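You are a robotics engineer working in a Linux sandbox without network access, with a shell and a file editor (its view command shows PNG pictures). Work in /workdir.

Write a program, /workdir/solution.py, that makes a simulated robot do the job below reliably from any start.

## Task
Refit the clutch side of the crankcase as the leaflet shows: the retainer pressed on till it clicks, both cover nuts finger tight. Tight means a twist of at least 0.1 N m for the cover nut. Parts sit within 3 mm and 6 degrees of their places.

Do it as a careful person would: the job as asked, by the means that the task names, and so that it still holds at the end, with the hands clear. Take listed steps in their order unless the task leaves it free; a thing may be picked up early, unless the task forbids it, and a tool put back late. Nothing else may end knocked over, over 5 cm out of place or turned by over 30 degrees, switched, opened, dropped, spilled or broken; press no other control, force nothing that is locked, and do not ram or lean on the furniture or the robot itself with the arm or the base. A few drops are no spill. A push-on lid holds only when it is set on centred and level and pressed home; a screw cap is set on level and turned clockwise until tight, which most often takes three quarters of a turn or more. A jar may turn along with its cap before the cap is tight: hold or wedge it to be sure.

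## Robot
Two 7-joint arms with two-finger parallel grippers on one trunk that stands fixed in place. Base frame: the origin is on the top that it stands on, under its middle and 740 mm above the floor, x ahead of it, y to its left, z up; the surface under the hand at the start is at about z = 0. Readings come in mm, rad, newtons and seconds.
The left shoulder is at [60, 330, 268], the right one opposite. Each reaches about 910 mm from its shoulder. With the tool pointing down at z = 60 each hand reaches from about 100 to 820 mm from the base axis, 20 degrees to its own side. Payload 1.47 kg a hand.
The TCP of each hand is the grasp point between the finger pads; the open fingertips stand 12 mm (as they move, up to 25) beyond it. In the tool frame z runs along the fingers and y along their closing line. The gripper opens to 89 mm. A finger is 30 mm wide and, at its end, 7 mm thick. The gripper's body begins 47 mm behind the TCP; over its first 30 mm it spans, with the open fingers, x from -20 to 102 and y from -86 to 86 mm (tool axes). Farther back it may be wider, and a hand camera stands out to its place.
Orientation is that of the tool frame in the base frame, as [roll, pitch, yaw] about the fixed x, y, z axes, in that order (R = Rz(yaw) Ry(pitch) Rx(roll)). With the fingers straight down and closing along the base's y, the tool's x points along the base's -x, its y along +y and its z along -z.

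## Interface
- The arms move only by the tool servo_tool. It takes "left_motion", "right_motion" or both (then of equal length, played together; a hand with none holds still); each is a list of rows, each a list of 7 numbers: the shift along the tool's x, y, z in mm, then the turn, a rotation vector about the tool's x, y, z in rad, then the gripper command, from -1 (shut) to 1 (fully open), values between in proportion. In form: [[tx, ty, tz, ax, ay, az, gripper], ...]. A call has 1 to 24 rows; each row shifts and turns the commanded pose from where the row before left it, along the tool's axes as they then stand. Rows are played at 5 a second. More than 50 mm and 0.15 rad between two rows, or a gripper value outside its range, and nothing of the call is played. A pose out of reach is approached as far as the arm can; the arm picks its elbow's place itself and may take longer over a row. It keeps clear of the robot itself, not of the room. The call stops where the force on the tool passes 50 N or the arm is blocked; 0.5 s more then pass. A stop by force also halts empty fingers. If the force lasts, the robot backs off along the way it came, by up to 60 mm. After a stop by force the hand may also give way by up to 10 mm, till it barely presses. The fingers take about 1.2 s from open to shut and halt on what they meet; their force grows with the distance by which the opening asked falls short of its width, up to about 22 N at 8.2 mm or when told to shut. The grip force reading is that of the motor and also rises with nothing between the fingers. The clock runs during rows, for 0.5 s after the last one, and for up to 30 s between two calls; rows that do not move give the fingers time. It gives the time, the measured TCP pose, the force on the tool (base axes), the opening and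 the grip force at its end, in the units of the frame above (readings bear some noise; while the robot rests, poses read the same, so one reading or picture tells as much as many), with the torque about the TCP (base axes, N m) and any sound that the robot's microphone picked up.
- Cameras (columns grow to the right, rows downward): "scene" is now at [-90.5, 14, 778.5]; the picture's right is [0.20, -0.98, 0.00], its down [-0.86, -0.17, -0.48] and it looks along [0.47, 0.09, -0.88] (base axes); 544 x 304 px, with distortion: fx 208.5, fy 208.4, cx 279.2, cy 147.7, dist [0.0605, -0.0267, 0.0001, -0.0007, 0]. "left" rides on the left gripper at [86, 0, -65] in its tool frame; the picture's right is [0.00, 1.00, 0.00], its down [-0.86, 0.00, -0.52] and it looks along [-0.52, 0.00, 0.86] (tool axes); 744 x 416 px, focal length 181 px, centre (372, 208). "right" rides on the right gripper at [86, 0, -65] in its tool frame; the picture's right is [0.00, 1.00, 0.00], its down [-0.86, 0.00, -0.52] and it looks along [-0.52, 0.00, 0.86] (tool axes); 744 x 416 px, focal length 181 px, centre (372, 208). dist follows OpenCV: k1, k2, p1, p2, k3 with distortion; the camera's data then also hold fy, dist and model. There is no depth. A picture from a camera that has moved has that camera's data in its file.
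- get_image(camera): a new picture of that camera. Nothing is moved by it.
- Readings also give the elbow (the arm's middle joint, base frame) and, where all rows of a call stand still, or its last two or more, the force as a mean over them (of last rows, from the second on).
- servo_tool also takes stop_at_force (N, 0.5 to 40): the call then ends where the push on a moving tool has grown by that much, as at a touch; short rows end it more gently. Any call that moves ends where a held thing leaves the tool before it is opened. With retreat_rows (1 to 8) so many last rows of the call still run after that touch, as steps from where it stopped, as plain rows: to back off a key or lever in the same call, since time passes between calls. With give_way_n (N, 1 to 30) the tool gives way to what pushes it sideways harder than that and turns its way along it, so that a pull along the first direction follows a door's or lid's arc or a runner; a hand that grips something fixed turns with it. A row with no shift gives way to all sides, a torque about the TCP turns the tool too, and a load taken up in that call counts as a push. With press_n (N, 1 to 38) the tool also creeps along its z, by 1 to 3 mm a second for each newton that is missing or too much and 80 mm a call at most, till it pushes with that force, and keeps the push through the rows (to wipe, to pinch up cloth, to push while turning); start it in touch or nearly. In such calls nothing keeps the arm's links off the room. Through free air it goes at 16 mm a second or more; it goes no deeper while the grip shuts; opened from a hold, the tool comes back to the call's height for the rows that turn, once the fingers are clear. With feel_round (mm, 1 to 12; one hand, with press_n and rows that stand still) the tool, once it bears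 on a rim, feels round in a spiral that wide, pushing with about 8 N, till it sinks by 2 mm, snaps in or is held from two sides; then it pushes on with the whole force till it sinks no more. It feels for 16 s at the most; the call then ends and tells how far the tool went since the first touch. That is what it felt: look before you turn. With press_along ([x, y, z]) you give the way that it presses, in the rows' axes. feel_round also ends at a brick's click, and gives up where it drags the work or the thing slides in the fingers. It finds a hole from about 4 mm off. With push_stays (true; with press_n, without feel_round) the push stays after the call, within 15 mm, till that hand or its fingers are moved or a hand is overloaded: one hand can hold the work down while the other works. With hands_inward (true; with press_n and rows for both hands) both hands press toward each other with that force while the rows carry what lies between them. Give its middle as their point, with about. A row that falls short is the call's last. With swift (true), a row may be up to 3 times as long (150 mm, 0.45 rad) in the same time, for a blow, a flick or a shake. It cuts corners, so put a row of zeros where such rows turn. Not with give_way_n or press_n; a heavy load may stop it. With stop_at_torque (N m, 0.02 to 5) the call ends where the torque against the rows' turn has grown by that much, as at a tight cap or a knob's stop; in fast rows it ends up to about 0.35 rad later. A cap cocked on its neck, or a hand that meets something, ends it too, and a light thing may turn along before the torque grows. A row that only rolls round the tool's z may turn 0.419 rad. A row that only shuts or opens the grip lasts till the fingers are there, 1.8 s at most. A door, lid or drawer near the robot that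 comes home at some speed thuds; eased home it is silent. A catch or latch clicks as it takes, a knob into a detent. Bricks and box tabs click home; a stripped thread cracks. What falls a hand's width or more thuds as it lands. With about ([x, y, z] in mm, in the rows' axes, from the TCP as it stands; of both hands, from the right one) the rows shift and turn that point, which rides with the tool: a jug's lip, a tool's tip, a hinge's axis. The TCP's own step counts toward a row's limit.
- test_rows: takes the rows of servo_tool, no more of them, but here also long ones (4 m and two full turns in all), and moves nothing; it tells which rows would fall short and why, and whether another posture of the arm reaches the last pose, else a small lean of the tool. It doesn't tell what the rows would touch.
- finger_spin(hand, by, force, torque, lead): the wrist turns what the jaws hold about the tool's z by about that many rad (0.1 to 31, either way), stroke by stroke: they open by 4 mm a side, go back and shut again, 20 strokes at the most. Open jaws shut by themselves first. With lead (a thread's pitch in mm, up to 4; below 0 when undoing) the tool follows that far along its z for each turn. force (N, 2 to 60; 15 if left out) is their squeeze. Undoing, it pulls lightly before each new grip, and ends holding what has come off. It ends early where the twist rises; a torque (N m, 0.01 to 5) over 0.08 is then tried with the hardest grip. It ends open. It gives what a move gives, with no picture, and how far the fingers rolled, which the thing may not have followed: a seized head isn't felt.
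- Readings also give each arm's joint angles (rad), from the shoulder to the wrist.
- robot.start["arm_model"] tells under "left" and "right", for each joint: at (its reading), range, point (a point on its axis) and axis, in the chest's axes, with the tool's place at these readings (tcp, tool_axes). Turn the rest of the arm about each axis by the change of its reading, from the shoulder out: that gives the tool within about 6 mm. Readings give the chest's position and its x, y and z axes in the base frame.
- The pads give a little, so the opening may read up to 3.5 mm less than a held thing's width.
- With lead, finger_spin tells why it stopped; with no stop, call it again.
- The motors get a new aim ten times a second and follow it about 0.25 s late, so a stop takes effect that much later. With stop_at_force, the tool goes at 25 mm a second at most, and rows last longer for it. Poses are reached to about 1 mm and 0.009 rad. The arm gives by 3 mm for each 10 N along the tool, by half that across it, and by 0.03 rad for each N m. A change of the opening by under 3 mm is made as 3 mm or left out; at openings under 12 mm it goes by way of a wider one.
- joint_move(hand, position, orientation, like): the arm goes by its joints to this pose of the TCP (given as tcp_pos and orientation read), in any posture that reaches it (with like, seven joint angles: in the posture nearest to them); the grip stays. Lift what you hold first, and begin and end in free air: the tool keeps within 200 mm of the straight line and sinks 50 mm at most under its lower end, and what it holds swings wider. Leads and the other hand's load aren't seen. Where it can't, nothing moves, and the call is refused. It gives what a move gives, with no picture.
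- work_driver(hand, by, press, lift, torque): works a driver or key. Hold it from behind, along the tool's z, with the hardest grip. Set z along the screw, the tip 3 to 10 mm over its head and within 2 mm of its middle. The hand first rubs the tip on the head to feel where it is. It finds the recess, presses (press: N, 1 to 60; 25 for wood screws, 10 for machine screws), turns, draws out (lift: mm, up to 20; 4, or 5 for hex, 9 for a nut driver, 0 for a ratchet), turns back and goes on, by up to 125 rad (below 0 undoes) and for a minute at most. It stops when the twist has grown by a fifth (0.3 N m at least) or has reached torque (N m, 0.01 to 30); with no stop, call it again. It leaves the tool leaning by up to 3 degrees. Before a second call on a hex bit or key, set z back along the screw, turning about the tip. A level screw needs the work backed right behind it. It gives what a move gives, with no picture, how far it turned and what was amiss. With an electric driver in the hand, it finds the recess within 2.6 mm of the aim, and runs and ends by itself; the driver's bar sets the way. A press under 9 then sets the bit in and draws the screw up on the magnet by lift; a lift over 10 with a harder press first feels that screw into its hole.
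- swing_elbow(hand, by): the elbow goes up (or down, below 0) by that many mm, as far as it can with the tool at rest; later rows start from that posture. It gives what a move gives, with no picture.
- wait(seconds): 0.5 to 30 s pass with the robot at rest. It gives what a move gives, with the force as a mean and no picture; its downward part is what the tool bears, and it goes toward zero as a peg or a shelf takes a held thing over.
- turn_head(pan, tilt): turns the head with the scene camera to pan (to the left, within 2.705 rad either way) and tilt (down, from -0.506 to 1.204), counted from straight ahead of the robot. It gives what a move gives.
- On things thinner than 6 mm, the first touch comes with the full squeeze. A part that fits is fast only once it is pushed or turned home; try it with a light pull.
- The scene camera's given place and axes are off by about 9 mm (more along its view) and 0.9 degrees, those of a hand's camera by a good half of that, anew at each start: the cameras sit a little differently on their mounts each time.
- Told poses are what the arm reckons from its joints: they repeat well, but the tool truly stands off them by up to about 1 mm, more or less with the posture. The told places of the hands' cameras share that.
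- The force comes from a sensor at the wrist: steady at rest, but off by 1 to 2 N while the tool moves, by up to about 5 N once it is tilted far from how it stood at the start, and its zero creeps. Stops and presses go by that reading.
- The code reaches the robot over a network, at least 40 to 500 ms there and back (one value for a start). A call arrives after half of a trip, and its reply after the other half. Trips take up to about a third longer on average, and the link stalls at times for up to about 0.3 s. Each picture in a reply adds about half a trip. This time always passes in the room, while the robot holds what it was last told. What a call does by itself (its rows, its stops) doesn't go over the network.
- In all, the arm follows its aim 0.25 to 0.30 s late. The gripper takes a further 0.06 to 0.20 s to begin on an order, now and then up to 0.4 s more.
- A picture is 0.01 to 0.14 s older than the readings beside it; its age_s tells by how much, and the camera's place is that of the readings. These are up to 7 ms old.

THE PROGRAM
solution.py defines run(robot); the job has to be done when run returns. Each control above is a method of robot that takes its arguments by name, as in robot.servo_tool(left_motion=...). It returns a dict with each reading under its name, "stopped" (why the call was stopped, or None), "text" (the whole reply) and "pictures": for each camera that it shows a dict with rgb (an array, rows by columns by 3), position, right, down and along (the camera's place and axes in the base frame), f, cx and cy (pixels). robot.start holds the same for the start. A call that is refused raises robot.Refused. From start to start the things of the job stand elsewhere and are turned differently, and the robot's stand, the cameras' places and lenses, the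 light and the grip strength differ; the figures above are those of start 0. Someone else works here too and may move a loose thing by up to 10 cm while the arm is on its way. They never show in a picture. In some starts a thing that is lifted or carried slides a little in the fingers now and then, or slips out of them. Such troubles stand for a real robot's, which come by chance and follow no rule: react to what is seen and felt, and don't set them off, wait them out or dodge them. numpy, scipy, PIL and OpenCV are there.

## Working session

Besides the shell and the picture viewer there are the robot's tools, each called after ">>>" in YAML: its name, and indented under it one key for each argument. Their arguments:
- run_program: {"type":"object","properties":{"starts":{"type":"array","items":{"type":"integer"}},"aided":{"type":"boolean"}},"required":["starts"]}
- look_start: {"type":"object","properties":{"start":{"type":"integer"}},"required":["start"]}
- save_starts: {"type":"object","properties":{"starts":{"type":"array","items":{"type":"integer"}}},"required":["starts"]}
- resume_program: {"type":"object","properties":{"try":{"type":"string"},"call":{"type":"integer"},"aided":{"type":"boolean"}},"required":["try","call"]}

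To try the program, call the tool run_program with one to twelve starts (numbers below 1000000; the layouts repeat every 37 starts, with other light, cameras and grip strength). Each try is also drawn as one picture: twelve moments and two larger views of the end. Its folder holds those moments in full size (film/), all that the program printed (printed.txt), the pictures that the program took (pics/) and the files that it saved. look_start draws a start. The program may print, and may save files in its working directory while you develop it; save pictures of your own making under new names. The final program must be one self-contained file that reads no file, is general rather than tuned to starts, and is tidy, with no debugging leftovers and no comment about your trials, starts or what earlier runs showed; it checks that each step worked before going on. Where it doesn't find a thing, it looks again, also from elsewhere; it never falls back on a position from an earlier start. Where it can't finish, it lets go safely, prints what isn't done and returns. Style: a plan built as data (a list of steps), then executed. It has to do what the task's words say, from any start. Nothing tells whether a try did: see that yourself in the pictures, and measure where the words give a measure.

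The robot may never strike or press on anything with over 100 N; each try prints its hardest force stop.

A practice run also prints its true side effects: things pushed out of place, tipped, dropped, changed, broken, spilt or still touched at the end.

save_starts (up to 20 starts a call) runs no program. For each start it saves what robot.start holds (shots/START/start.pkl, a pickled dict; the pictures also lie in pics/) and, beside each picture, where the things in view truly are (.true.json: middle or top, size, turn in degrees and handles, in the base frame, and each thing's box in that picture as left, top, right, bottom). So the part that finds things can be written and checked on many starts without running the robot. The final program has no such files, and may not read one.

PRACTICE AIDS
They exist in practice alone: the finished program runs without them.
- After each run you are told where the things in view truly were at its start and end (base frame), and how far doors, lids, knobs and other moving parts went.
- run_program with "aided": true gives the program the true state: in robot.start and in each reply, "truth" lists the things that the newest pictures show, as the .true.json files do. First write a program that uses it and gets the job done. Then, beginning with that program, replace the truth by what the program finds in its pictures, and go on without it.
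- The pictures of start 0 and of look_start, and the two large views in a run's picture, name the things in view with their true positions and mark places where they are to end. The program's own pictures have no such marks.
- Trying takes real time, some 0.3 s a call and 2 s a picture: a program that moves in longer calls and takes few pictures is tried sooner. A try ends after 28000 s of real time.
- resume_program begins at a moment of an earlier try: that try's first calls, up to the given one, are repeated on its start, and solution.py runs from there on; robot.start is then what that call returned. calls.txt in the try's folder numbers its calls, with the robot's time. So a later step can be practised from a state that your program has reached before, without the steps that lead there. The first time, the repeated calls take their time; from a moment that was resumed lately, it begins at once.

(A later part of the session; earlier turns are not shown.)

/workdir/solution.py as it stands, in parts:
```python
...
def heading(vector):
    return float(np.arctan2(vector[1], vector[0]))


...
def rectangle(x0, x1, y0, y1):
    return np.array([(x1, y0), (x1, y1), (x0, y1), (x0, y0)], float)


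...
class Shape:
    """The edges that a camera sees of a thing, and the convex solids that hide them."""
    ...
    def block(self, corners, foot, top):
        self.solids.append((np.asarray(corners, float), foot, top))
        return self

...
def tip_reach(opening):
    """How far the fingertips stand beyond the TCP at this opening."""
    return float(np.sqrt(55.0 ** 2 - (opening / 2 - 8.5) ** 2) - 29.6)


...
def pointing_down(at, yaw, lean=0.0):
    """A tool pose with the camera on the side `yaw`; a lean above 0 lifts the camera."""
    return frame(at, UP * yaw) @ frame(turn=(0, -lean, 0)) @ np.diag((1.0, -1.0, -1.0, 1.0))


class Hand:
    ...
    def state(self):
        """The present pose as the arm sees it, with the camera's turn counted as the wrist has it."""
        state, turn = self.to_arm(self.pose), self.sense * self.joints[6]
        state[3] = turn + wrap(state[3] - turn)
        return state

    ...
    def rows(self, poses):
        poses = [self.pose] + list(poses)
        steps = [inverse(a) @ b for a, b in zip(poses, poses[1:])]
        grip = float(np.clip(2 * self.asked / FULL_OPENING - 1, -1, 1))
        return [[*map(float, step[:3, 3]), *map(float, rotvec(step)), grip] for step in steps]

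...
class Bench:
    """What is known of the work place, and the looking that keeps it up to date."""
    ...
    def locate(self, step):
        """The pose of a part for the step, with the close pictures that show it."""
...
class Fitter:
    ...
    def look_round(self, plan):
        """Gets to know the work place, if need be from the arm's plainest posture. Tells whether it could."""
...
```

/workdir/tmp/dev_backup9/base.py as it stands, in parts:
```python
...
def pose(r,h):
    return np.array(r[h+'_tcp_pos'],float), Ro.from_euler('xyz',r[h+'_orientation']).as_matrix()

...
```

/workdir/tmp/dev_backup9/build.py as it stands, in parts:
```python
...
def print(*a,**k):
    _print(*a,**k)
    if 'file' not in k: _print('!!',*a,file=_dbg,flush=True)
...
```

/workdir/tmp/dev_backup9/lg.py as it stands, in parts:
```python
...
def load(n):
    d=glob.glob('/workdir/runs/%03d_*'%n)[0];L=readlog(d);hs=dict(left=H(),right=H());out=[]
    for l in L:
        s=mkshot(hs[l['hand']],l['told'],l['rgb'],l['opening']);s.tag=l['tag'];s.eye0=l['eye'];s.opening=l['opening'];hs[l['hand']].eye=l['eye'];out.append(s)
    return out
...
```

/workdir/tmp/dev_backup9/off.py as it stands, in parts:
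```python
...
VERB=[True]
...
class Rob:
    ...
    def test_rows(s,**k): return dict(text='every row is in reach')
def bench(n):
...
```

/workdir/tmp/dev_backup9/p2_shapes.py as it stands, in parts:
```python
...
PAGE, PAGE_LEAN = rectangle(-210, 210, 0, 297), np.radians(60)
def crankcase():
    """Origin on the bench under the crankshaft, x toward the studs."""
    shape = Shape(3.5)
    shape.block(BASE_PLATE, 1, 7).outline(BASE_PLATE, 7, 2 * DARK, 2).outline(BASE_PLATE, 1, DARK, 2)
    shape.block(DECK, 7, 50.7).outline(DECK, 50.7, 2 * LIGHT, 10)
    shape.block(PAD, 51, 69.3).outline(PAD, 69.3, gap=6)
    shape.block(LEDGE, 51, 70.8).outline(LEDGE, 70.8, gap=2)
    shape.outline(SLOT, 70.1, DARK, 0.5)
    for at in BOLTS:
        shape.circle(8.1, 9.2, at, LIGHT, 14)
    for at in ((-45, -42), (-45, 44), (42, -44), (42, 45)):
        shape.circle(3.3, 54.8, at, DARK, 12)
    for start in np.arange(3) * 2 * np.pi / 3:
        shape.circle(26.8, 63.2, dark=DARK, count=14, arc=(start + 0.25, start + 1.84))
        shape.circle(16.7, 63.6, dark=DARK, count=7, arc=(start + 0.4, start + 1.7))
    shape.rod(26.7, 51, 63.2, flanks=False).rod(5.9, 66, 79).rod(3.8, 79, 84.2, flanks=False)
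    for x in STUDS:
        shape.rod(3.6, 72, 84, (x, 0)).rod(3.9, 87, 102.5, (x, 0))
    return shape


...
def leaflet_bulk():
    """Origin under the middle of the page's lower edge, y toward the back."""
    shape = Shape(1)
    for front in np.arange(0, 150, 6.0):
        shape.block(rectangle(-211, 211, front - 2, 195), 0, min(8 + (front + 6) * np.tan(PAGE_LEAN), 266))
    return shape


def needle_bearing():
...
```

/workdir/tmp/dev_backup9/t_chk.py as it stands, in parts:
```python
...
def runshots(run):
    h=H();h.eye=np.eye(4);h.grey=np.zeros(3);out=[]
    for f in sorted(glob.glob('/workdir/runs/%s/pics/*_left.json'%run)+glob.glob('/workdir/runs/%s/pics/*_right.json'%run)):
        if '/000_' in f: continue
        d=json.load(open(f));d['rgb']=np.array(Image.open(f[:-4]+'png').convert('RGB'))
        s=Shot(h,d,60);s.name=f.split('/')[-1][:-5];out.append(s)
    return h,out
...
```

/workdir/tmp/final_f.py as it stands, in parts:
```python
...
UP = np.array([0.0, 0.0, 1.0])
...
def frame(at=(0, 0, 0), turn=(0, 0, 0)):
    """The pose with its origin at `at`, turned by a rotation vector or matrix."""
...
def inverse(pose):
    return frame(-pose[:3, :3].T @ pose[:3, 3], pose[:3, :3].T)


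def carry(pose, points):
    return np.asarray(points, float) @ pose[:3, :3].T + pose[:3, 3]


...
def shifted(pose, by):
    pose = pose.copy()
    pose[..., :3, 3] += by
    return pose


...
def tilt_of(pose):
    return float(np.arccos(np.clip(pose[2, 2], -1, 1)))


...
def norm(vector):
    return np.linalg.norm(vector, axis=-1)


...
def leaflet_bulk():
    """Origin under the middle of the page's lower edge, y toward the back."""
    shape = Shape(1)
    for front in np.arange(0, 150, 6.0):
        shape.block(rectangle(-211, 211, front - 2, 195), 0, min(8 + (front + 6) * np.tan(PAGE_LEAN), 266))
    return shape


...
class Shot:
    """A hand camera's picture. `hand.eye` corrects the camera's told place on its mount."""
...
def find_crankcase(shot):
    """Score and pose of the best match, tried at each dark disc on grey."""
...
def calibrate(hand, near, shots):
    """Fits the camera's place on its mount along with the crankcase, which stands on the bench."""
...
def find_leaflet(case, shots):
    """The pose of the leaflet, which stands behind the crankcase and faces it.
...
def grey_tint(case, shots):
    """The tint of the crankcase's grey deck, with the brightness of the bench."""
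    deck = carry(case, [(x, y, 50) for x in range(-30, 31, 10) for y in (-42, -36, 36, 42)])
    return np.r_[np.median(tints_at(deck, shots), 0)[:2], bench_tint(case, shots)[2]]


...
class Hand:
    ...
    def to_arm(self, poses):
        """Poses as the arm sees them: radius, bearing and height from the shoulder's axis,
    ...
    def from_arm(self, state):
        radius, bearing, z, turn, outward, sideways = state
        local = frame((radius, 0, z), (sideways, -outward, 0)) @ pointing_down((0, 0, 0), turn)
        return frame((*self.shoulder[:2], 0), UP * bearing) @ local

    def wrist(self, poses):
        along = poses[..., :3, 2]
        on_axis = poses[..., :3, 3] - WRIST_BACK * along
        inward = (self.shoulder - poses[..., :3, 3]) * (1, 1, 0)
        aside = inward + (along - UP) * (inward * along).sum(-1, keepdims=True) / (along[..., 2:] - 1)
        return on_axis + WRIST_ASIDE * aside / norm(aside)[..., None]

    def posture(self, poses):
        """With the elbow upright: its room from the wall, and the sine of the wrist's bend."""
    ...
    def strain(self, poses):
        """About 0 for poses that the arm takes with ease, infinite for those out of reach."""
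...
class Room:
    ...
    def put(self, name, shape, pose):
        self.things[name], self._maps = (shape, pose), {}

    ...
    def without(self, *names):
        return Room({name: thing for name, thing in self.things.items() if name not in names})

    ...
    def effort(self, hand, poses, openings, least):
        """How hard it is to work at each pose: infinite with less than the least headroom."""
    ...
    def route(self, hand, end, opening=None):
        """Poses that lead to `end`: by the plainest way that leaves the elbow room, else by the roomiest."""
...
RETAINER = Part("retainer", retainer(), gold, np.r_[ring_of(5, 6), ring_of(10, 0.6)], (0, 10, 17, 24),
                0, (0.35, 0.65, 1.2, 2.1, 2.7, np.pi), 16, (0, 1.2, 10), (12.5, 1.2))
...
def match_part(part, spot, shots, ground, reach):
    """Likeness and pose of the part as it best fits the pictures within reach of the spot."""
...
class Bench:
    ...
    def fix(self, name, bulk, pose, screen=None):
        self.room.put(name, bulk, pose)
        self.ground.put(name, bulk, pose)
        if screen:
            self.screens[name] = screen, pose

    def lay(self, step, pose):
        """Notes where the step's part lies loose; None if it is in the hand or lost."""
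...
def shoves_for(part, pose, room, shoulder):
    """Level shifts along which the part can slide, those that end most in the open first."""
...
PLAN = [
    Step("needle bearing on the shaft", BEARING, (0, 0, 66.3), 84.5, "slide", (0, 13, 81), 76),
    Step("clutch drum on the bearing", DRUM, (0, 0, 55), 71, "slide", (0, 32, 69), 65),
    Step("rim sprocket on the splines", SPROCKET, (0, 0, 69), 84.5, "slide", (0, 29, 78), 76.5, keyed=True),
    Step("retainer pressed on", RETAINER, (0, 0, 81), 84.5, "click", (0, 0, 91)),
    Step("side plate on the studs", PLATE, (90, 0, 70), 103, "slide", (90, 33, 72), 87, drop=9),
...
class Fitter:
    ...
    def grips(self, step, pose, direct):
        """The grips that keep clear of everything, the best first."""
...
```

```bash
cd /workdir/dev; cat off.py; grep -n "plate" -A14 ../runs/031_start91/printed.txt | grep -v seen | sed -n 1,70p | cut -c1-220; grep -n "PAGE_LEAN =" p*.py; grep -n "^RETAINER\|^PLATE" -A3 p*.py
```

```text
"""offline bench for planning tests"""
import builtins,sys;sys.path.insert(0,'/workdir/dev')
builtins.log=lambda *a:print(*a) if VERB[0] else None
VERB=[True]
from data import *
from p10_job import *
import time
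F={**pickle.load(open('../tmp/fitsa.pkl','rb')),**pickle.load(open('../tmp/fitsb.pkl','rb'))}
BY=dict(bearing=BEARING,drum=DRUM,sprocket=SPROCKET,retainer=RETAINER,plate=PLATE,cover=COVER,nut=NUT)
class Rob:
    Refused=KeyError
    def __init__(s,n): s.start=pickle.load(open('/workdir/shots/%d/start.pkl'%n,'rb'))
    def test_rows(s,**k): return dict(text='every row is in reach')
def bench(n):
    m=layout(n);r=Rob(n);b=Bench(r);h=b.hand=b.worker=[x for x in b.hands if x.name==m['hand'].name][0];b.helper=[x for x in b.hands if x is not h][0]
    b.case,h.eye=F[n,'cal'];m['hand'].eye=h.eye
    b.helper.wall=h.wall=find_wall(b.case,[Shot(x,r.start['pictures'][x.name],89) for x in b.hands]);b.room.put('wall',WALL,h.wall)
    sh=m['survey'];h.grey=m['hand'].grey=grey_tint(b.case,sh[:3]);b.green=bench_tint(b.case,sh[:3])
    b.fix('case',crankcase_bulk(),b.case,CASE);b.room.put('leaflet',leaflet_bulk(),m['leaf'])
    h.screens['leaflet']=PAGE_EDGES,m['leaf']@ON_STAND;h.screens['pole']=POLE,np.eye(4)
    for e in b.hands:
        foot=frame(e.shoulder*(1,1,0));b.room.put(e.name,ARM_FOOT,foot);h.screens[e.name]=ARM_FOOT,foot
    for x in m['shots']: x.screens=list(h.screens.values())
    b.view=TopView(b.case,b.ground,b.green,sh)
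    for k,o in enumerate(b.view.boards()): b.fix(('board',k),Shape(1).block(o,0,10),np.eye(4))
    steps=list(PLAN)
    for k,(nm,t,ss) in enumerate(m['parts']):
        st=[s for s in steps if s.part is BY[nm]]
        if not st: continue
        steps.remove(st[0])
        if (n,k) in F: b.lay(st[0],F[n,k])
    h.pose=pointing_down(carry(b.case,(0,0,170)),heading(b.case[:3,3]-h.shoulder))
    return b,Fitter(r,b),m
p2_shapes.py:16:PAGE, PAGE_LEAN = rectangle(-210, 210, 0, 297), np.radians(60)
p7_find.py:93:RETAINER = Part("retainer", retainer(), gold, np.r_[ring_of(5, 6), ring_of(10, 0.6)], (0, 10, 17, 24),
p7_find.py-94-                0, (0.35, 0.65, 1.2, 2.1, 2.7, np.pi), 16, (0, 1.2, 10), (12.5, 1.2))
p7_find.py:95:PLATE = Part("side plate", side_plate(), white, np.r_[ring_of(13, 1, (-22, 0)), ring_of(13, 1, (22, 0))],
p7_find.py-96-             (0, 22, 54, 62), 2 * np.pi, (0.2, 0.42, 0.7), 50.5, (12, 0, 2), closing=(np.pi / 2,), reach=24)
p7_find.py-97-COVER = Part("cover", sprocket_cover(), orange, np.r_[ring_of(33, 20), ring_of(14, 20, (90, 0))],
p7_find.py-98-             (0, 30, 120, 124), 2 * np.pi, (0.12, 0.26, 0.45, 3.04), 50.5, (0, 23, 34), (60, 23),
```

```bash
cd /workdir/dev; export OMP_NUM_THREADS=1; cat > t_two.py <<'E'
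from off import *
import time
VERB[0]=False
b,f,m=bench(17);h=b.hand
st=PLAN[4];pose=frame((170,272,22),UP*np.radians(-137));b.lay(st,pose)
h.pose=h.from_arm([300,-.28,300,0,0,0]);h.joints=np.zeros(7);h.opening=h.asked=89
for k,g in enumerate(f.grips(st,pose,True)):
    tool=pose@inverse(g.held);r=b.room.route(h,shifted(tool,35*UP),g.opening)
    ok=r is not None and not any(e.min()<min(e[0],0) for e in h.posture(np.array([h.pose,*r,tool])))
    print(k,h.to_arm(tool).round(2),'span %.0f'%norm(h.wrist(tool[None])[0]-h.shoulder),'strain %.2f'%h.strain(tool[None])[0],'direct',g.direct,'open',g.opening,'route',r is not None,ok,np.round(h.posture(tool[None]),2).ravel())
    if k>25: break
E
timeout 100 python t_two.py
```

```text
0 [126.86  -0.43  37.96  -1.96  -0.28  -0.69] span 203 strain 0.24 direct True open 64.5 route True True [598.49   0.79]
1 [126.42  -0.44  40.5    1.19  -0.22  -0.56] span 170 strain 0.38 direct True open 64.5 route True True [615.41   0.76]
2 [127.48  -0.42  39.53  -1.97  -0.41  -0.97] span 266 strain 0.25 direct True open 64.5 route True True [581.14   0.89]
3 [126.94  -0.43  38.12  -1.96  -0.17  -0.42] span 138 strain 0.99 direct True open 64.5 route True True [639.41   0.73]
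```

```bash
cd /workdir/runs; cut -c1-260 028_start54/printed.txt | head -70; for r in 031_start91 063_start1053; do echo $r; awk '{printf "%s ", substr($4,1,3)}' $r/calls.txt | cut -c 650-1250; done; ls -d *_start* | awk -Fstart '$2%37==17'; grep -n "def unlike" -A16 ../dev/p*.py; grep -v '#dbg' ../dev/p4_hand.py | sed -n 1,101p
```

```text
160 0 left hand would fall short: row 4 (row 4: joint 2, 4 at its end (1 is at the shoulder); short by 28.0 mm and 0.0 rad; another posture of the arm reaches the last pose)
160 1.24 left hand would fall short: row 4 (row 4: joint 2, 4 at its end (1 is at the shoulder); short by 28.0 mm and 0.0 rad; another posture of the arm reaches the last pose)
140 0 left hand would fall short: row 4 (row 4: joint 2, 4 at its end (1 is at the shoulder); short by 60.0 mm and 0.0 rad; another posture of the arm reaches the last pose)
140 1.24 left hand would fall short: row 3, 4 (row 3: the arm would meet the robot's body; short by 11.0 mm and 0.0 rad; no clear posture reaches the last pose from here; it does with the tool turned by [0.192, 0.192, 0.0] rad about the base axes)
124 0 left hand would fall short: row 3, 4 (row 3: joint 2, 4 at its end (1 is at the shoulder); short by 13.0 mm and 0.0 rad; no clear posture reaches the last pose from here; it does with the tool turned by [-0.087, 0.244, 0.0] rad about the base axes)
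124 1.24 left hand would fall short: row 3, 4 (row 3: the arm would meet the robot's body; short by 27.0 mm and 0.0 rad; no clear posture reaches the last pose from here)
110 0 left hand would fall short: row 3, 4 (row 3: joint 2, 4 at its end (1 is at the shoulder); short by 27.0 mm and 0.0 rad; no clear posture reaches the last pose from here; it does with the tool turned by [-0.087, 0.244, 0.0] rad about the base axes)
110 1.24 left hand would fall short: row 3, 4 (row 3: the arm would meet the robot's body; short by 40.0 mm and 0.0 rad; no clear posture reaches the last pose from here)
100 0 left hand would fall short: row 3, 4 (row 3: joint 2, 4 at its end (1 is at the shoulder); short by 36.0 mm and 0.0 rad; no clear posture reaches the last pose from here; it does with the tool turned by [-0.175, 0.489, 0.0] rad about the base axes)
100 1.24 left hand would fall short: row 3, 4 (row 3: the arm would meet the robot's body; short by 50.0 mm and 0.0 rad; no clear posture reaches the last pose from here)
moved [ 0.18 -0.78  0.18  2.38  0.12  1.52 -0.15] [-107.   351.3  513.1] [259.5   -0.45 329.5   -0.     0.    -0.  ] 14.5
moved [ 0.45 -0.76  0.    2.38  0.    1.52 -0.  ] [-87. 401. 517.] [259.72  -0.45 330.    -0.     0.    -0.  ] 15.6
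031_start91
er get ser ser ser ser tes ser ser get tes ser swi get tes tes tes tes tes ser ser tes tes tes ser ser ser ser tes tes ser ser ser ser ser tes ser get tes ser swi get tes ser swi get tes ser get tes ser get tes ser swi get tes ser get tes ser get ser ser ser ser ser ser get ser tes ser get ser ser ser ser ser get ser ser ser ser tes ser get tes ser get tes ser ser get ser ser ser ser get ser tes ser ser get ser ser ser ser ser get ser ser ser ser tes ser get tes ser ser get tes ser ser get ser ser ser ser get ser tes ser get ser ser fin fin fin fin ser ser ser get ser ser ser tes ser get tes se
063_start1053
er ser ser get ser ser ser ser tes ser ser get tes ser swi get tes tes tes tes ser swi ser ser ser ser tes ser ser ser ser swi ser ser ser ser ser ser ser ser ser ser ser ser tes ser get tes ser swi get tes ser get tes ser get tes ser get tes ser get tes ser swi get tes ser ser ser ser tes ser get tes ser swi get tes ser get tes ser get tes ser get tes ser get tes ser swi get tes ser ser ser ser ser tes ser get tes ser swi get tes ser ser get ser ser ser ser ser tes tes ser ser ser tes ser tes tes tes tes tes ser get tes tes tes tes tes ser swi get tes ser ser get ser ser ser ser ser tes ser se
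016_start17
027_start54
028_start54
031_start91
063_start1053
078_start1090
../dev/p10_job.py:519:def unlike(poses, costs, most):
../dev/p10_job.py-520-    """The indices of the cheapest poses, passing over those that are much like an earlier one."""
../dev/p10_job.py-521-    costs = costs.copy()
../dev/p10_job.py-522-    for _ in range(most):
../dev/p10_job.py-523-        if not np.isfinite(costs).any():
../dev/p10_job.py-524-            return
../dev/p10_job.py-525-        k = costs.argmin()
../dev/p10_job.py-526-        yield k
../dev/p10_job.py-527-        gaps = np.abs(poses - poses[k])
../dev/p10_job.py-528-        costs[(gaps[:, :3, :3].max((1, 2)) < 0.2) & (gaps[:, :3, 3].max(1) < 80)] = np.inf
../dev/p10_job.py-529-
../dev/p10_job.py-530-
../dev/p10_job.py-531-def run(robot):
../dev/p10_job.py-532-    fitter = Fitter(robot, Bench(robot))
../dev/p10_job.py-533-    waiting = fitter.work_through(PLAN) if fitter.look_round(PLAN) else PLAN
../dev/p10_job.py-534-    log("END", round(fitter.bench.hands[0].reply["time"]), "cpu", round(__import__("time").process_time()))  #dbg
../dev/p10_job.py-535-    print("Not done: " + "; ".join(step.name for step in waiting) if waiting else "All is fitted and checked.")
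from p3_vision import *
#---
# ---------------------------------------------------------------- the hands

SIDES = ("left", "right")
FULL_OPENING = 89.0
WRIST_BACK, WRIST_ASIDE = 247.0, 76.0        # from the TCP to the wrist's middle
WRIST_NEAR, WRIST_FAR = 118.0, 643.0         # from the shoulder to the wrist's middle
UPPER_ARM, FOREARM, ELBOW_BULK = 297.0, 351.0, 130.0
FOREARM_DROOP = 0.222                        # of the forearm's axis, from the line elbow to wrist
MOST_TURN = 2.8                              # of the camera, from the arm's outer side


class Mishap(Exception):
    """Something did not go as meant; the step starts afresh."""


class Setback(Mishap):
    """A mishap that is not to be risked often: a thing is nowhere to be found, or the hand has met something."""


def pointing_down(at, yaw, lean=0.0):
    """A tool pose with the camera on the side `yaw`; a lean above 0 lifts the camera."""
    return frame(at, UP * yaw) @ frame(turn=(0, -lean, 0)) @ np.diag((1.0, -1.0, -1.0, 1.0))


class Hand:
    def __init__(self, robot, name, screens):
        self.robot, self.name, start = robot, name, robot.start
        self.sense = 1 if name == "left" else -1         # the arms' joints count as mirror images
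        chest = frame(start["chest position"], np.transpose(start["chest axes"]))
        self.shoulder = carry(chest, start["arm_model"][name]["point"][1])
        self.eye, self.grey, self.offset = np.eye(4), np.zeros(3), np.zeros(3)
        self.asked, self.load = FULL_OPENING, None
        self.wall = None                     # a pose on the wall, with y pointing into it
        self.balked = []                     # poses that the arm has failed to get to
        self.screens = screens               # by name: the shapes, with poses, that block the view
        self.note(start)
        self.first_bearing = self.state()[1]
        self.mount = MOUNT                   # the camera's told place, unless it is plainly told elsewhere
        told = carry(inverse(self.pose), start["pictures"][name]["position"])
        if norm(told - MOUNT[:3, 3]) > 1.4:
            self.mount = frame(told, MOUNT[:3, :3])

    def note(self, reply):
        def reading(what):
            return np.array(reply[f"{self.name}_{what}"], float)

        turn = Rotation.from_euler("xyz", reading("orientation")).as_matrix()
        self.pose = frame(reading("tcp_pos") + self.offset, turn)
        self.opening, self.force = float(reading("gripper_width")), reading("wrist_force")
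        self.elbow, self.joints, self.reply = reading("elbow"), reading("joint angles"), reply

    def look(self):
        """A new picture; the camera's place also tells the tool's pose most exactly."""
        shot = Shot(self, self.robot.get_image(camera=self.name)["pictures"][self.name], self.opening)
        self.offset += shot.tool[:3, 3] - self.pose[:3, 3]
        self.pose = shot.tool
        shot.screens = list(self.screens.values())
        if self.load:
            shot.screens.append((self.load.part.shape, self.pose @ self.load.held))
        return shot

    def to_arm(self, poses):
        """Poses as the arm sees them: radius, bearing and height from the shoulder's axis,
        the camera's turn from the outer side, and the tool's lean outward and sideways."""
        out = poses[..., :3, 3] - self.shoulder
        bearing = np.arctan2(out[..., 1], out[..., 0])
        x, z = poses[..., :3, 0], poses[..., :3, 2]
        level = x[..., :2] + z[..., :2] * x[..., 2:] / (1.000001 - z[..., 2:])
        turn = wrap(np.arctan2(level[..., 1], level[..., 0]) - bearing)
        lean, way = np.arccos(np.clip(-z[..., 2], -1, 1)), np.arctan2(z[..., 1], z[..., 0]) - bearing
        return np.stack([norm(out[..., :2]), bearing, poses[..., 2, 3], turn,
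                         lean * np.cos(way), lean * np.sin(way)], -1)

    def from_arm(self, state):
        radius, bearing, z, turn, outward, sideways = state
        local = frame((radius, 0, z), (sideways, -outward, 0)) @ pointing_down((0, 0, 0), turn)
        return frame((*self.shoulder[:2], 0), UP * bearing) @ local

    def wrist(self, poses):
        along = poses[..., :3, 2]
        on_axis = poses[..., :3, 3] - WRIST_BACK * along
        inward = (self.shoulder - poses[..., :3, 3]) * (1, 1, 0)
        aside = inward + (along - UP) * (inward * along).sum(-1, keepdims=True) / (along[..., 2:] - 1)
        return on_axis + WRIST_ASIDE * aside / norm(aside)[..., None]

    def posture(self, poses):
        """With the elbow upright: its room from the wall, and the sine of the wrist's bend."""
        out = self.wrist(poses) - self.shoulder
        span, level = norm(out), norm(out[:, :2])
        rise = np.arctan2(out[:, 2], level) + np.arccos(
            np.clip((UPPER_ARM ** 2 + span ** 2 - FOREARM ** 2) / (2 * UPPER_ARM * span), -1, 1))
        ahead, forward = UPPER_ARM * np.cos(rise), out * (1, 1, 0) / level[:, None]
        slope = np.arctan2(out[:, 2] - UPPER_ARM * np.sin(rise), level - ahead) - FOREARM_DROOP
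        bend = (poses[:, :3, 2] * forward).sum(1) * np.sin(slope) - poses[:, 2, 2] * np.cos(slope)
        return self.room_at(self.shoulder + forward * ahead[:, None]), bend

    def room_at(self, elbow):
        return -carry(inverse(self.wall), elbow)[..., 1] - ELBOW_BULK
```

```bash
cd /workdir/dev; export OMP_NUM_THREADS=1; cat > t_ret.py <<'E'
from off import *
import time,json
from PIL import Image
VERB[0]=False
b,f,m=bench(1085%37);h=b.hand
for s_ in PLAN[:3]:
    b.lay(s_,None);b.fix(s_,s_.part.shape,b.case@frame(s_.seat),s_.part.shape)
S=[]
for i in (261,264):
    d=json.load(open('../runs/078_start1085/pics/%03d_left.json'%i));d['rgb']=np.array(Image.open('../runs/078_start1085/pics/%03d_left.png'%i).convert('RGB'));S.append(d)
st=PLAN[3];leaf=m['leaf']
hh=H();hh.eye=np.eye(4);hh.grey=np.zeros(3);C=[]
run='../runs/078_start1085'
for fn in sorted(glob.glob(run+'/pics/*_left.json'))[1:4]:
    d=json.load(open(fn));d['rgb']=np.array(Image.open(fn[:-4]+'png').convert('RGB'));C.append(Shot(hh,d,89))
case=calibrate(hh,find_crankcase(C[1])[1],C);hh.grey=grey_tint(case,C)
leaf=find_leaflet(case,C);b.room.put('leaflet',leaflet_bulk(),leaf)
S=[Shot(hh,d,89) for d in S]
score,pose=match_part(RETAINER,np.array([614.,303,9]),S,b.ground,9)
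print(score,carry(pose,RETAINER.middle).round(1),'tilt',np.degrees(tilt_of(pose)).round(),'in leaflet frame',carry(inverse(leaf),carry(pose,RETAINER.middle)).round(1),(inverse(leaf)@pose)[:3,2].round(2))
pickle.dump((pose,leaf),open('../tmp/ret1085.pkl','wb'))
b.lay(st,pose)
print('grips',len(list(f.grips(st,pose,True))))
room=b.room.without(st);sh=shoves_for(RETAINER,pose,room,h.shoulder);print('shifts',(sh@leaf[:3,:3]).round() if len(sh) else sh)
for strokes in (pushes,drags):
  for shift in sh[:8]:
    stages,costs=strokes(RETAINER,pose,shift,room);costs=costs.copy();n0=np.isfinite(costs).sum()
    for stage in stages:
        o=np.isfinite(costs);costs[o]+=room.effort(h,stage[o],[0],0)
    print(strokes.__name__,(shift@leaf[:3,:3]).round(),n0,np.isfinite(costs).sum())
E
timeout 100 python t_ret.py
```

```text
0.6290225762836004 [613.6 303.8  10.6] tilt 110.0 in leaflet frame [17.8 -3.5  9.1] [ 0.06  0.94 -0.33]
grips 0
shifts [[ -20.  -40.    0.]
 [  -3.  -45.    0.]
 [  14.  -43.   -0.]
 [  29.  -34.   -0.]
 [  52.  -60.   -0.]
 [ -60.  -52.    0.]
 [  72.  -36.   -0.]
 [ 107.  -54.   -0.]
 [ -36.  -72.    0.]
 [ -34.  -29.    0.]
 [ -91.  -79.    0.]
 [  -2.  -25.    0.]
 [-114.  -38.    0.]
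 [   8.  -24.   -0.]
 [ -11.  -22.    0.]
 [  25.  -76.   -0.]
 [ -76.  -25.    0.]
 [  16.  -19.   -0.]
 [  40.  -20.   -0.]
 [  -6.  -80.    0.]]
pushes [-20. -40.   0.] 0 0
pushes [ -3. -45.   0.] 0 0
pushes [ 14. -43.  -0.] 0 0
pushes [ 29. -34.  -0.] 0 0
pushes [ 52. -60.  -0.] 0 0
pushes [-60. -52.   0.] 0 0
pushes [ 72. -36.  -0.] 0 0
pushes [107. -54.  -0.] 0 0
drags [-20. -40.   0.] 2160 0
drags [ -3. -45.   0.] 2160 0
drags [ 14. -43.  -0.] 2160 0
drags [ 29. -34.  -0.] 2160 0
drags [ 52. -60.  -0.] 2160 0
drags [-60. -52.   0.] 2160 0
drags [ 72. -36.  -0.] 2160 0
drags [107. -54.  -0.] 2160 0
```

```bash
cd /workdir/dev; export OMP_NUM_THREADS=1; cat build.py | head -30; python - <<'E'
s=open('p2_shapes.py').read()
a=s.index('    """Origin under the middle of the page'); b=s.index('    return shape',a)
s=s[:a]+'''    """Origin under the middle of the page's lower edge, y toward the back.
    It fits closely at the foot, where a part may come to lie, and loosely higher up."""
    shape = Shape(1)
    for front in np.arange(0, 156, 3.0):
        slack = np.clip(front / 4 - 3, 0, 6)
        shape.block(rectangle(-211, 211, front - slack, 195), 0, min(4 + (front + 2) * np.tan(PAGE_LEAN), 266))
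'''+s[b:]
open('p2_shapes.py','w').write(s)
E
timeout 100 python t_ret.py
cat > probe3.py <<'E'


def run(robot):
    fitter = Fitter(robot, Bench(robot))
    fitter.look_round(PLAN)
    step, hand = PLAN[4], fitter.hand
    pose, shots = fitter.bench.locate(step)
    pose = frame(pose[:3, 3], UP * heading(pose[:, 0]))
    print("plate", pose[:3, 3].round(1), hand.state().round(2), hand.joints)
    room = fitter.room.without(step)
    for side, lean, aside in product((0, np.pi), (-0.75, -0.6, -0.45, -0.3, 0, 0.3, 0.45, 0.6, 0.75, 0.9, 1.05), (0, 25)):
        out = np.sign((pose[:3, 3] - hand.shoulder) @ pose[:3, 0])
        tool = pose @ pointing_down((aside * out, 0, 1), side, lean) @ frame((0, 0, 4 - tip_reach(50)))
        effort = room.effort(hand, tool[None], (52, 64), 1.2)[0]
        route = fitter.room.route(hand, shifted(tool, 35 * UP), 64)
        if route is None or not np.isfinite(hand.strain(tool[None])[0]):
            continue
        picked = np.unique(np.linspace(0, len(route) - 1, 23).round().astype(int))
        text = robot.test_rows(left_motion=hand.rows([*(route[k] for k in picked), tool]))["text"]
        print(round(side), lean, aside, hand.to_arm(tool).round(2), "eff %.1f" % effort, len(picked) + 1, text[:210].replace("\n", " ").replace("left hand would fall short", ""))
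E
python build.py final; cp ../solution.py ../tmp/final_g0.py; cat probe3.py >> ../solution.py
```

```text
"""python build.py [final] [drop=name,name]: concatenates the parts into ../solution.py"""
import sys,re,glob
final='final' in sys.argv
files=sorted(glob.glob('/workdir/dev/p[0-9]*_*.py'),key=lambda f:int(re.search(r'/p(\d+)_',f).group(1)))
parts=[]
for f in files:
    s=open(f).read()
    if '#---\n' in s: s=s.split('#---\n',1)[1]
    parts.append(s.strip('\n')+'\n')
s='\n\n'.join(parts)
if final:
    s=''.join(l for l in s.splitlines(True) if '#dbg' not in l)
    assert 'log(' not in re.sub(r'np\.log\(','',s)
else:
    s+='''

import pickle
np.set_printoptions(precision=2,suppress=True,linewidth=200)
cv2.setNumThreads(1)
TAG=['']
def log(*a):
    if a[0]=='STEP': TAG[0]=a[1]
    print(*a,file=_dbg,flush=True)
_dbg=open('debug.txt','w');_print=print
def print(*a,**k):
    _print(*a,**k)
    if 'file' not in k: _print('!!',*a,file=_dbg,flush=True)
_f=open('log.stream','wb');_look=Hand.look
def _logged(h):
    s=_look(h)
0.6290225762836004 [613.6 303.8  10.6] tilt 110.0 in leaflet frame [17.8 -3.5  9.1] [ 0.06  0.94 -0.33]
grips 0
shifts [[ -20.  -40.    0.]
 [  -3.  -45.    0.]
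 [  14.  -43.   -0.]
 [  29.  -34.   -0.]
 [  52.  -60.   -0.]
 [ -60.  -52.    0.]
 [ -34.  -29.    0.]
 [  72.  -36.   -0.]
 [  -2.  -25.    0.]
 [   8.  -24.   -0.]
 [ -11.  -22.    0.]
 [ 107.  -54.   -0.]
 [ -36.  -72.    0.]
 [  16.  -19.   -0.]
 [ -91.  -79.    0.]
 [ -76.  -25.    0.]
 [  40.  -20.   -0.]
 [-114.  -38.    0.]
 [ -19.  -16.    0.]
 [  25.  -76.   -0.]]
pushes [-20. -40.   0.] 0 0
pushes [ -3. -45.   0.] 0 0
pushes [ 14. -43.  -0.] 0 0
pushes [ 29. -34.  -0.] 0 0
pushes [ 52. -60.  -0.] 0 0
pushes [-60. -52.   0.] 0 0
pushes [-34. -29.   0.] 0 0
pushes [ 72. -36.  -0.] 0 0
drags [-20. -40.   0.] 2160 45
drags [ -3. -45.   0.] 2160 39
drags [ 14. -43.  -0.] 2160 36
drags [ 29. -34.  -0.] 2160 37
drags [ 52. -60.  -0.] 2160 31
drags [-60. -52.   0.] 2160 52
drags [-34. -29.   0.] 2160 53
drags [ 72. -36.  -0.] 2160 37
2173 lines
```

>>> run_program:
  starts: [17]
  aided: true

```text
start 17: the program ran to its end; ended at 108 s after 67 calls; force stops 0; side effects: none; picture: runs/079_start17/film.png
truly, at the start (base frame, mm): needle bearing middle [670.0, 319.0, 7.0], turned -171.0 degrees; clutch drum middle [554.0, 451.0, 22.0], turned -17.0 degrees; rim sprocket middle [739.0, 508.0, 11.0], turned -42.0 degrees; steel side plate middle [170.0, 272.0, 23.0], turned -137.0 degrees; sprocket cover middle [228.0, 45.0, 18.0], turned 6.0 degrees; push-on retainer middle [670.0, 419.0, 5.0], turned -145.0 degrees; cover nut middle [335.0, 409.0, 6.0], turned 91.0 degrees; cover nut middle [532.0, 251.0, 6.0], turned 69.0 degrees; clutch leaflet middle [742.0, 174.0, 133.0], turned -128.0 degrees; square parts board middle [624.0, 528.0, 8.0], turned -135.0 degrees
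truly, at the end (base frame, mm): clutch drum middle [554.0, 451.0, 22.0], turned -17.0 degrees; rim sprocket middle [739.0, 508.0, 11.0], turned -42.0 degrees; steel side plate middle [170.0, 272.0, 23.0], turned -137.0 degrees; sprocket cover middle [228.0, 45.0, 18.0], turned 6.0 degrees; cover nut middle [335.0, 409.0, 6.0], turned 91.0 degrees; narrow parts board middle [138.0, 241.0, 11.0], turned -137.0 degrees
 2.0 mm and 0.07 rad; no clear posture reaches the last pose from here)
3 -0.6 25 [141.96  -0.25  38.32   1.    -0.33  -0.5 ] eff 0.1 16 every row is in reach
3 -0.45 0 [129.09  -0.43  39.74   1.17  -0.17  -0.42] eff 0.8 15 : row 10, 11, 12, 13 (row 10: the arm would meet the robot's body; short by 1.0 mm and 0.052 rad; no clear posture reaches the last pose from here)
3 -0.45 25 [140.65  -0.26  39.74   1.01  -0.24  -0.38] eff 0.5 15 every row is in reach
3 -0.3 25 [139.27  -0.28  40.77   1.03  -0.16  -0.26] eff 1.8 14 every row is in reach
3 0.6 0 [123.05  -0.57  38.32   1.32   0.15   0.58] eff inf 21 : row 11, 12, 13, 14, 15, 16, 18, 19, 20, 21 (row 11: the arm would meet the robot's body; short by 6.0 mm and 0.105 rad; no clear posture reaches the last pose from here)
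3 0.6 25 [131.59  -0.38  38.32   1.13   0.26   0.54] eff inf 22 : row 13, 14, 15, 16, 17, 19, 20, 21, 22 (row 13: the arm would meet the robot's body; short by 5.0 mm and 0.087 rad; no clear posture reaches the last pose from here)
3 0.75 0 [122.51  -0.59  36.55   1.33   0.18   0.73] eff inf 24 : row 12, 13, 14, 15, 16, 17, 18, 19, 20, 21, 22, 23, 24 (row 12: the arm would meet the robot's body; short by 6.0 mm and 0.087 rad; no clear posture reaches the last pose from here)
3 0.75 25 [130.66  -0.4   36.55   1.15   0.31   0.68] eff inf 24 : row 12, 13, 14, 15, 16, 17, 18, 20, 21, 22, 23, 24 (row 12: the arm would meet the robot's body; short by 5.0 mm and 0.07 rad; no clear posture reaches the last pose from here)
3 0.9 0 [122.07  -0.6   34.48   1.35   0.2    0.88] eff inf 24 : row 12, 13, 14, 15, 16, 17, 18, 19, 20, 21, 22, 23, 24 (row 12: the arm would meet the robot's body; short by 14.0 mm and 0.227 rad; no clear posture reaches the last pose from here)
3 0.9 25 [129.88  -0.41  34.48   1.16   0.36   0.83] eff inf 24 : row 12, 13, 14, 15, 16, 17, 18, 19, 20, 21, 22, 23, 24 (row 12: the arm would meet the robot's body; short by 10.0 mm and 0.157 rad; no clear posture reaches the last pose from here)
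3 1.05 0 [121.73  -0.62  32.13   1.36   0.22   1.03] eff inf 24 : row 12, 13, 14, 15, 16, 17, 18, 19, 20, 21, 22, 23, 24 (row 12: the arm would meet the robot's body; short by 9.0 mm and 0.14 rad; no clear posture reaches the last pose from here)
3 1.05 25 [129.26  -0.42  32.13   1.17   0.41   0.97] eff inf 24 : row 11, 12, 13, 14, 15, 16, 17, 18, 19, 20, 21, 22, 23, 24 (row 11: the arm would meet the robot's body; short by 5.0 mm and 0.087 rad; no clear posture reaches the last pose from he
```

```bash
cd /workdir; cp tmp/final_f.py solution.py; cat runs/079_start17/printed.txt | cut -c1-250
```

```text
plate [171.5 271.1  21.7] [144.08  -0.49 100.89   0.    -0.3    0.  ] [ 0.791 -0.838 -0.356  3.03  -0.253  1.236  0.222]
0 -0.75 0 [122.51  -0.59  36.55  -1.81   0.18   0.73] eff inf 24 : row 14, 15, 16, 17, 18, 19, 20, 21, 22, 23, 24 (row 14: the arm would meet the robot's body; short by 6.0 mm and 0.105 rad; no clear posture reaches the last pose from here)
0 -0.75 25 [130.66  -0.4   36.55  -1.99   0.31   0.68] eff inf 24 : row 14, 15, 16, 17, 18, 19, 20, 21, 22, 23, 24 (row 14: the arm would meet the robot's body; short by 6.0 mm and 0.14 rad; no clear posture reaches the last pose from here)
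0 -0.6 0 [123.05  -0.57  38.32  -1.83   0.15   0.58] eff inf 24 : row 13, 14, 15, 16, 17, 18, 19, 20, 21, 22, 23, 24 (row 13: the arm would meet the robot's body; short by 4.0 mm and 0.07 rad; no clear posture reaches the last pose from here)
0 -0.6 25 [131.59  -0.38  38.32  -2.01   0.26   0.54] eff inf 24 : row 14, 15, 16, 17, 18, 19, 20, 21, 22, 23, 24 (row 14: the arm would meet the robot's body; short by 7.0 mm and 0.14 rad; no clear posture reaches the last pose from here)
0 0.3 25 [139.27  -0.28  40.77  -2.12  -0.16  -0.26] eff 2.1 19 : row 12, 13, 14, 15, 16, 17, 19 (row 12: the arm would meet the robot's body; short by 2.0 mm and 0.105 rad; another posture of the arm reaches the last pose)
0 0.45 0 [129.09  -0.43  39.74  -1.97  -0.17  -0.42] eff 1.0 20 : row 12, 13, 14, 15, 16, 17, 18, 20 (row 12: the arm would meet the robot's body; short by 2.0 mm and 0.105 rad; no clear posture reaches the last pose from here)
0 0.45 25 [140.65  -0.26  39.74  -2.13  -0.24  -0.38] eff 0.8 20 : row 15, 16, 17, 18, 20 (row 15: the arm would meet the robot's body; short by 1.0 mm and 0.07 rad; another posture of the arm reaches the last pose)
0 0.6 0 [130.06  -0.41  38.32  -1.98  -0.24  -0.55] eff 0.5 21 : row 13, 14, 15, 16, 17, 18, 19, 21 (row 13: the arm would meet the robot's body; short by 2.0 mm and 0.105 rad; no clear posture reaches the last pose from here)
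0 0.6 25 [141.96  -0.25  38.32  -2.15  -0.33  -0.5 ] eff 0.3 21 every row is in reach
0 0.75 0 [130.96  -0.39  36.55  -2.    -0.31  -0.68] eff inf 22 : row 14, 15, 16, 17, 18, 19, 20, 22 (row 14: the arm would meet the robot's body; short by 2.0 mm and 0.105 rad; no clear posture reaches the last pose from here; it does with the too
0 0.75 25 [143.18  -0.24  36.55  -2.16  -0.42  -0.62] eff inf 23 every row is in reach
0 0.9 0 [131.77  -0.38  34.48  -2.01  -0.39  -0.81] eff inf 23 : row 14, 15, 16, 17, 18, 19, 20, 21, 22, 23 (row 14: the arm would meet the robot's body; short by 1.0 mm and 0.052 rad; no clear posture reaches the last pose from here; it does with
0 0.9 25 [144.25  -0.22  34.48  -2.17  -0.51  -0.74] eff inf 24 every row is in reach
0 1.05 0 [132.46  -0.37  32.13  -2.02  -0.46  -0.94] eff inf 24 : row 16, 17, 18, 19, 20, 21, 22, 23, 24 (row 16: the arm would meet the robot's body; short by 1.0 mm and 0.14 rad; no clear posture reaches the last pose from here; it does with the 
0 1.05 25 [145.15  -0.22  32.13  -2.18  -0.6   -0.86] eff inf 24 every row is in reach
3 -0.75 0 [130.96  -0.39  36.55   1.14  -0.31  -0.68] eff inf 17 : row 12, 13, 14, 15 (row 12: the arm would meet the robot's body; short by 2.0 mm and 0.07 rad; no clear posture reaches the last pose from here; it does with the tool turned by [0.27
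3 -0.75 25 [143.18  -0.24  36.55   0.98  -0.42  -0.62] eff inf 18 every row is in reach
3 -0.6 0 [130.06  -0.41  38.32   1.16  -0.24  -0.55] eff 0.3 16 : row 11, 12, 13, 14 (row 11: the arm would meet the robot's body; short by 2.0 mm and 0.07 rad; no clear posture reaches the last pose from here)
3 -0.6 25 [141.96  -0.25  38.32   1.    -0.33  -0.5 ] eff 0.1 16 every row is in reach
3 -0.45 0 [129.09  -0.43  39.74   1.17  -0.17  -0.42] eff 0.8 15 : row 10, 11, 12, 13 (row 10: the arm would meet the robot's body; short by 1.0 mm and 0.052 rad; no clear posture reaches the last pose from here)
3 -0.45 25 [140.65  -0.26  39.74   1.01  -0.24  -0.38] eff 0.5 15 every row is in reach
3 -0.3 25 [139.27  -0.28  40.77   1.03  -0.16  -0.26] eff 1.8 14 every row is in reach
3 0.6 0 [123.05  -0.57  38.32   1.32   0.15   0.58] eff inf 21 : row 11, 12, 13, 14, 15, 16, 18, 19, 20, 21 (row 11: the arm would meet the robot's body; short by 6.0 mm and 0.105 rad; no clear posture reaches the last pose from here)
3 0.6 25 [131.59  -0.38  38.32   1.13   0.26   0.54] eff inf 22 : row 13, 14, 15, 16, 17, 19, 20, 21, 22 (row 13: the arm would meet the robot's body; short by 5.0 mm and 0.087 rad; no clear posture reaches the last pose from here)
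3 0.75 0 [122.51  -0.59  36.55   1.33   0.18   0.73] eff inf 24 : row 12, 13, 14, 15, 16, 17, 18, 19, 20, 21, 22, 23, 24 (row 12: the arm would meet the robot's body; short by 6.0 mm and 0.087 rad; no clear posture reaches the last pose from here)
3 0.75 25 [130.66  -0.4   36.55   1.15   0.31   0.68] eff inf 24 : row 12, 13, 14, 15, 16, 17, 18, 20, 21, 22, 23, 24 (row 12: the arm would meet the robot's body; short by 5.0 mm and 0.07 rad; no clear posture reaches the last pose from here)
3 0.9 0 [122.07  -0.6   34.48   1.35   0.2    0.88] eff inf 24 : row 12, 13, 14, 15, 16, 17, 18, 19, 20, 21, 22, 23, 24 (row 12: the arm would meet the robot's body; short by 14.0 mm and 0.227 rad; no clear posture reaches the last pose from here)
3 0.9 25 [129.88  -0.41  34.48   1.16   0.36   0.83] eff inf 24 : row 12, 13, 14, 15, 16, 17, 18, 19, 20, 21, 22, 23, 24 (row 12: the arm would meet the robot's body; short by 10.0 mm and 0.157 rad; no clear posture reaches the last pose from here)
3 1.05 0 [121.73  -0.62  32.13   1.36   0.22   1.03] eff inf 24 : row 12, 13, 14, 15, 16, 17, 18, 19, 20, 21, 22, 23, 24 (row 12: the arm would meet the robot's body; short by 9.0 mm and 0.14 rad; no clear posture reaches the last pose from here)
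3 1.05 25 [129.26  -0.42  32.13   1.17   0.41   0.97] eff inf 24 : row 11, 12, 13, 14, 15, 16, 17, 18, 19, 20, 21, 22, 23, 24 (row 11: the arm would meet the robot's body; short by 5.0 mm and 0.087 rad; no clear posture reaches the last pose from he
```

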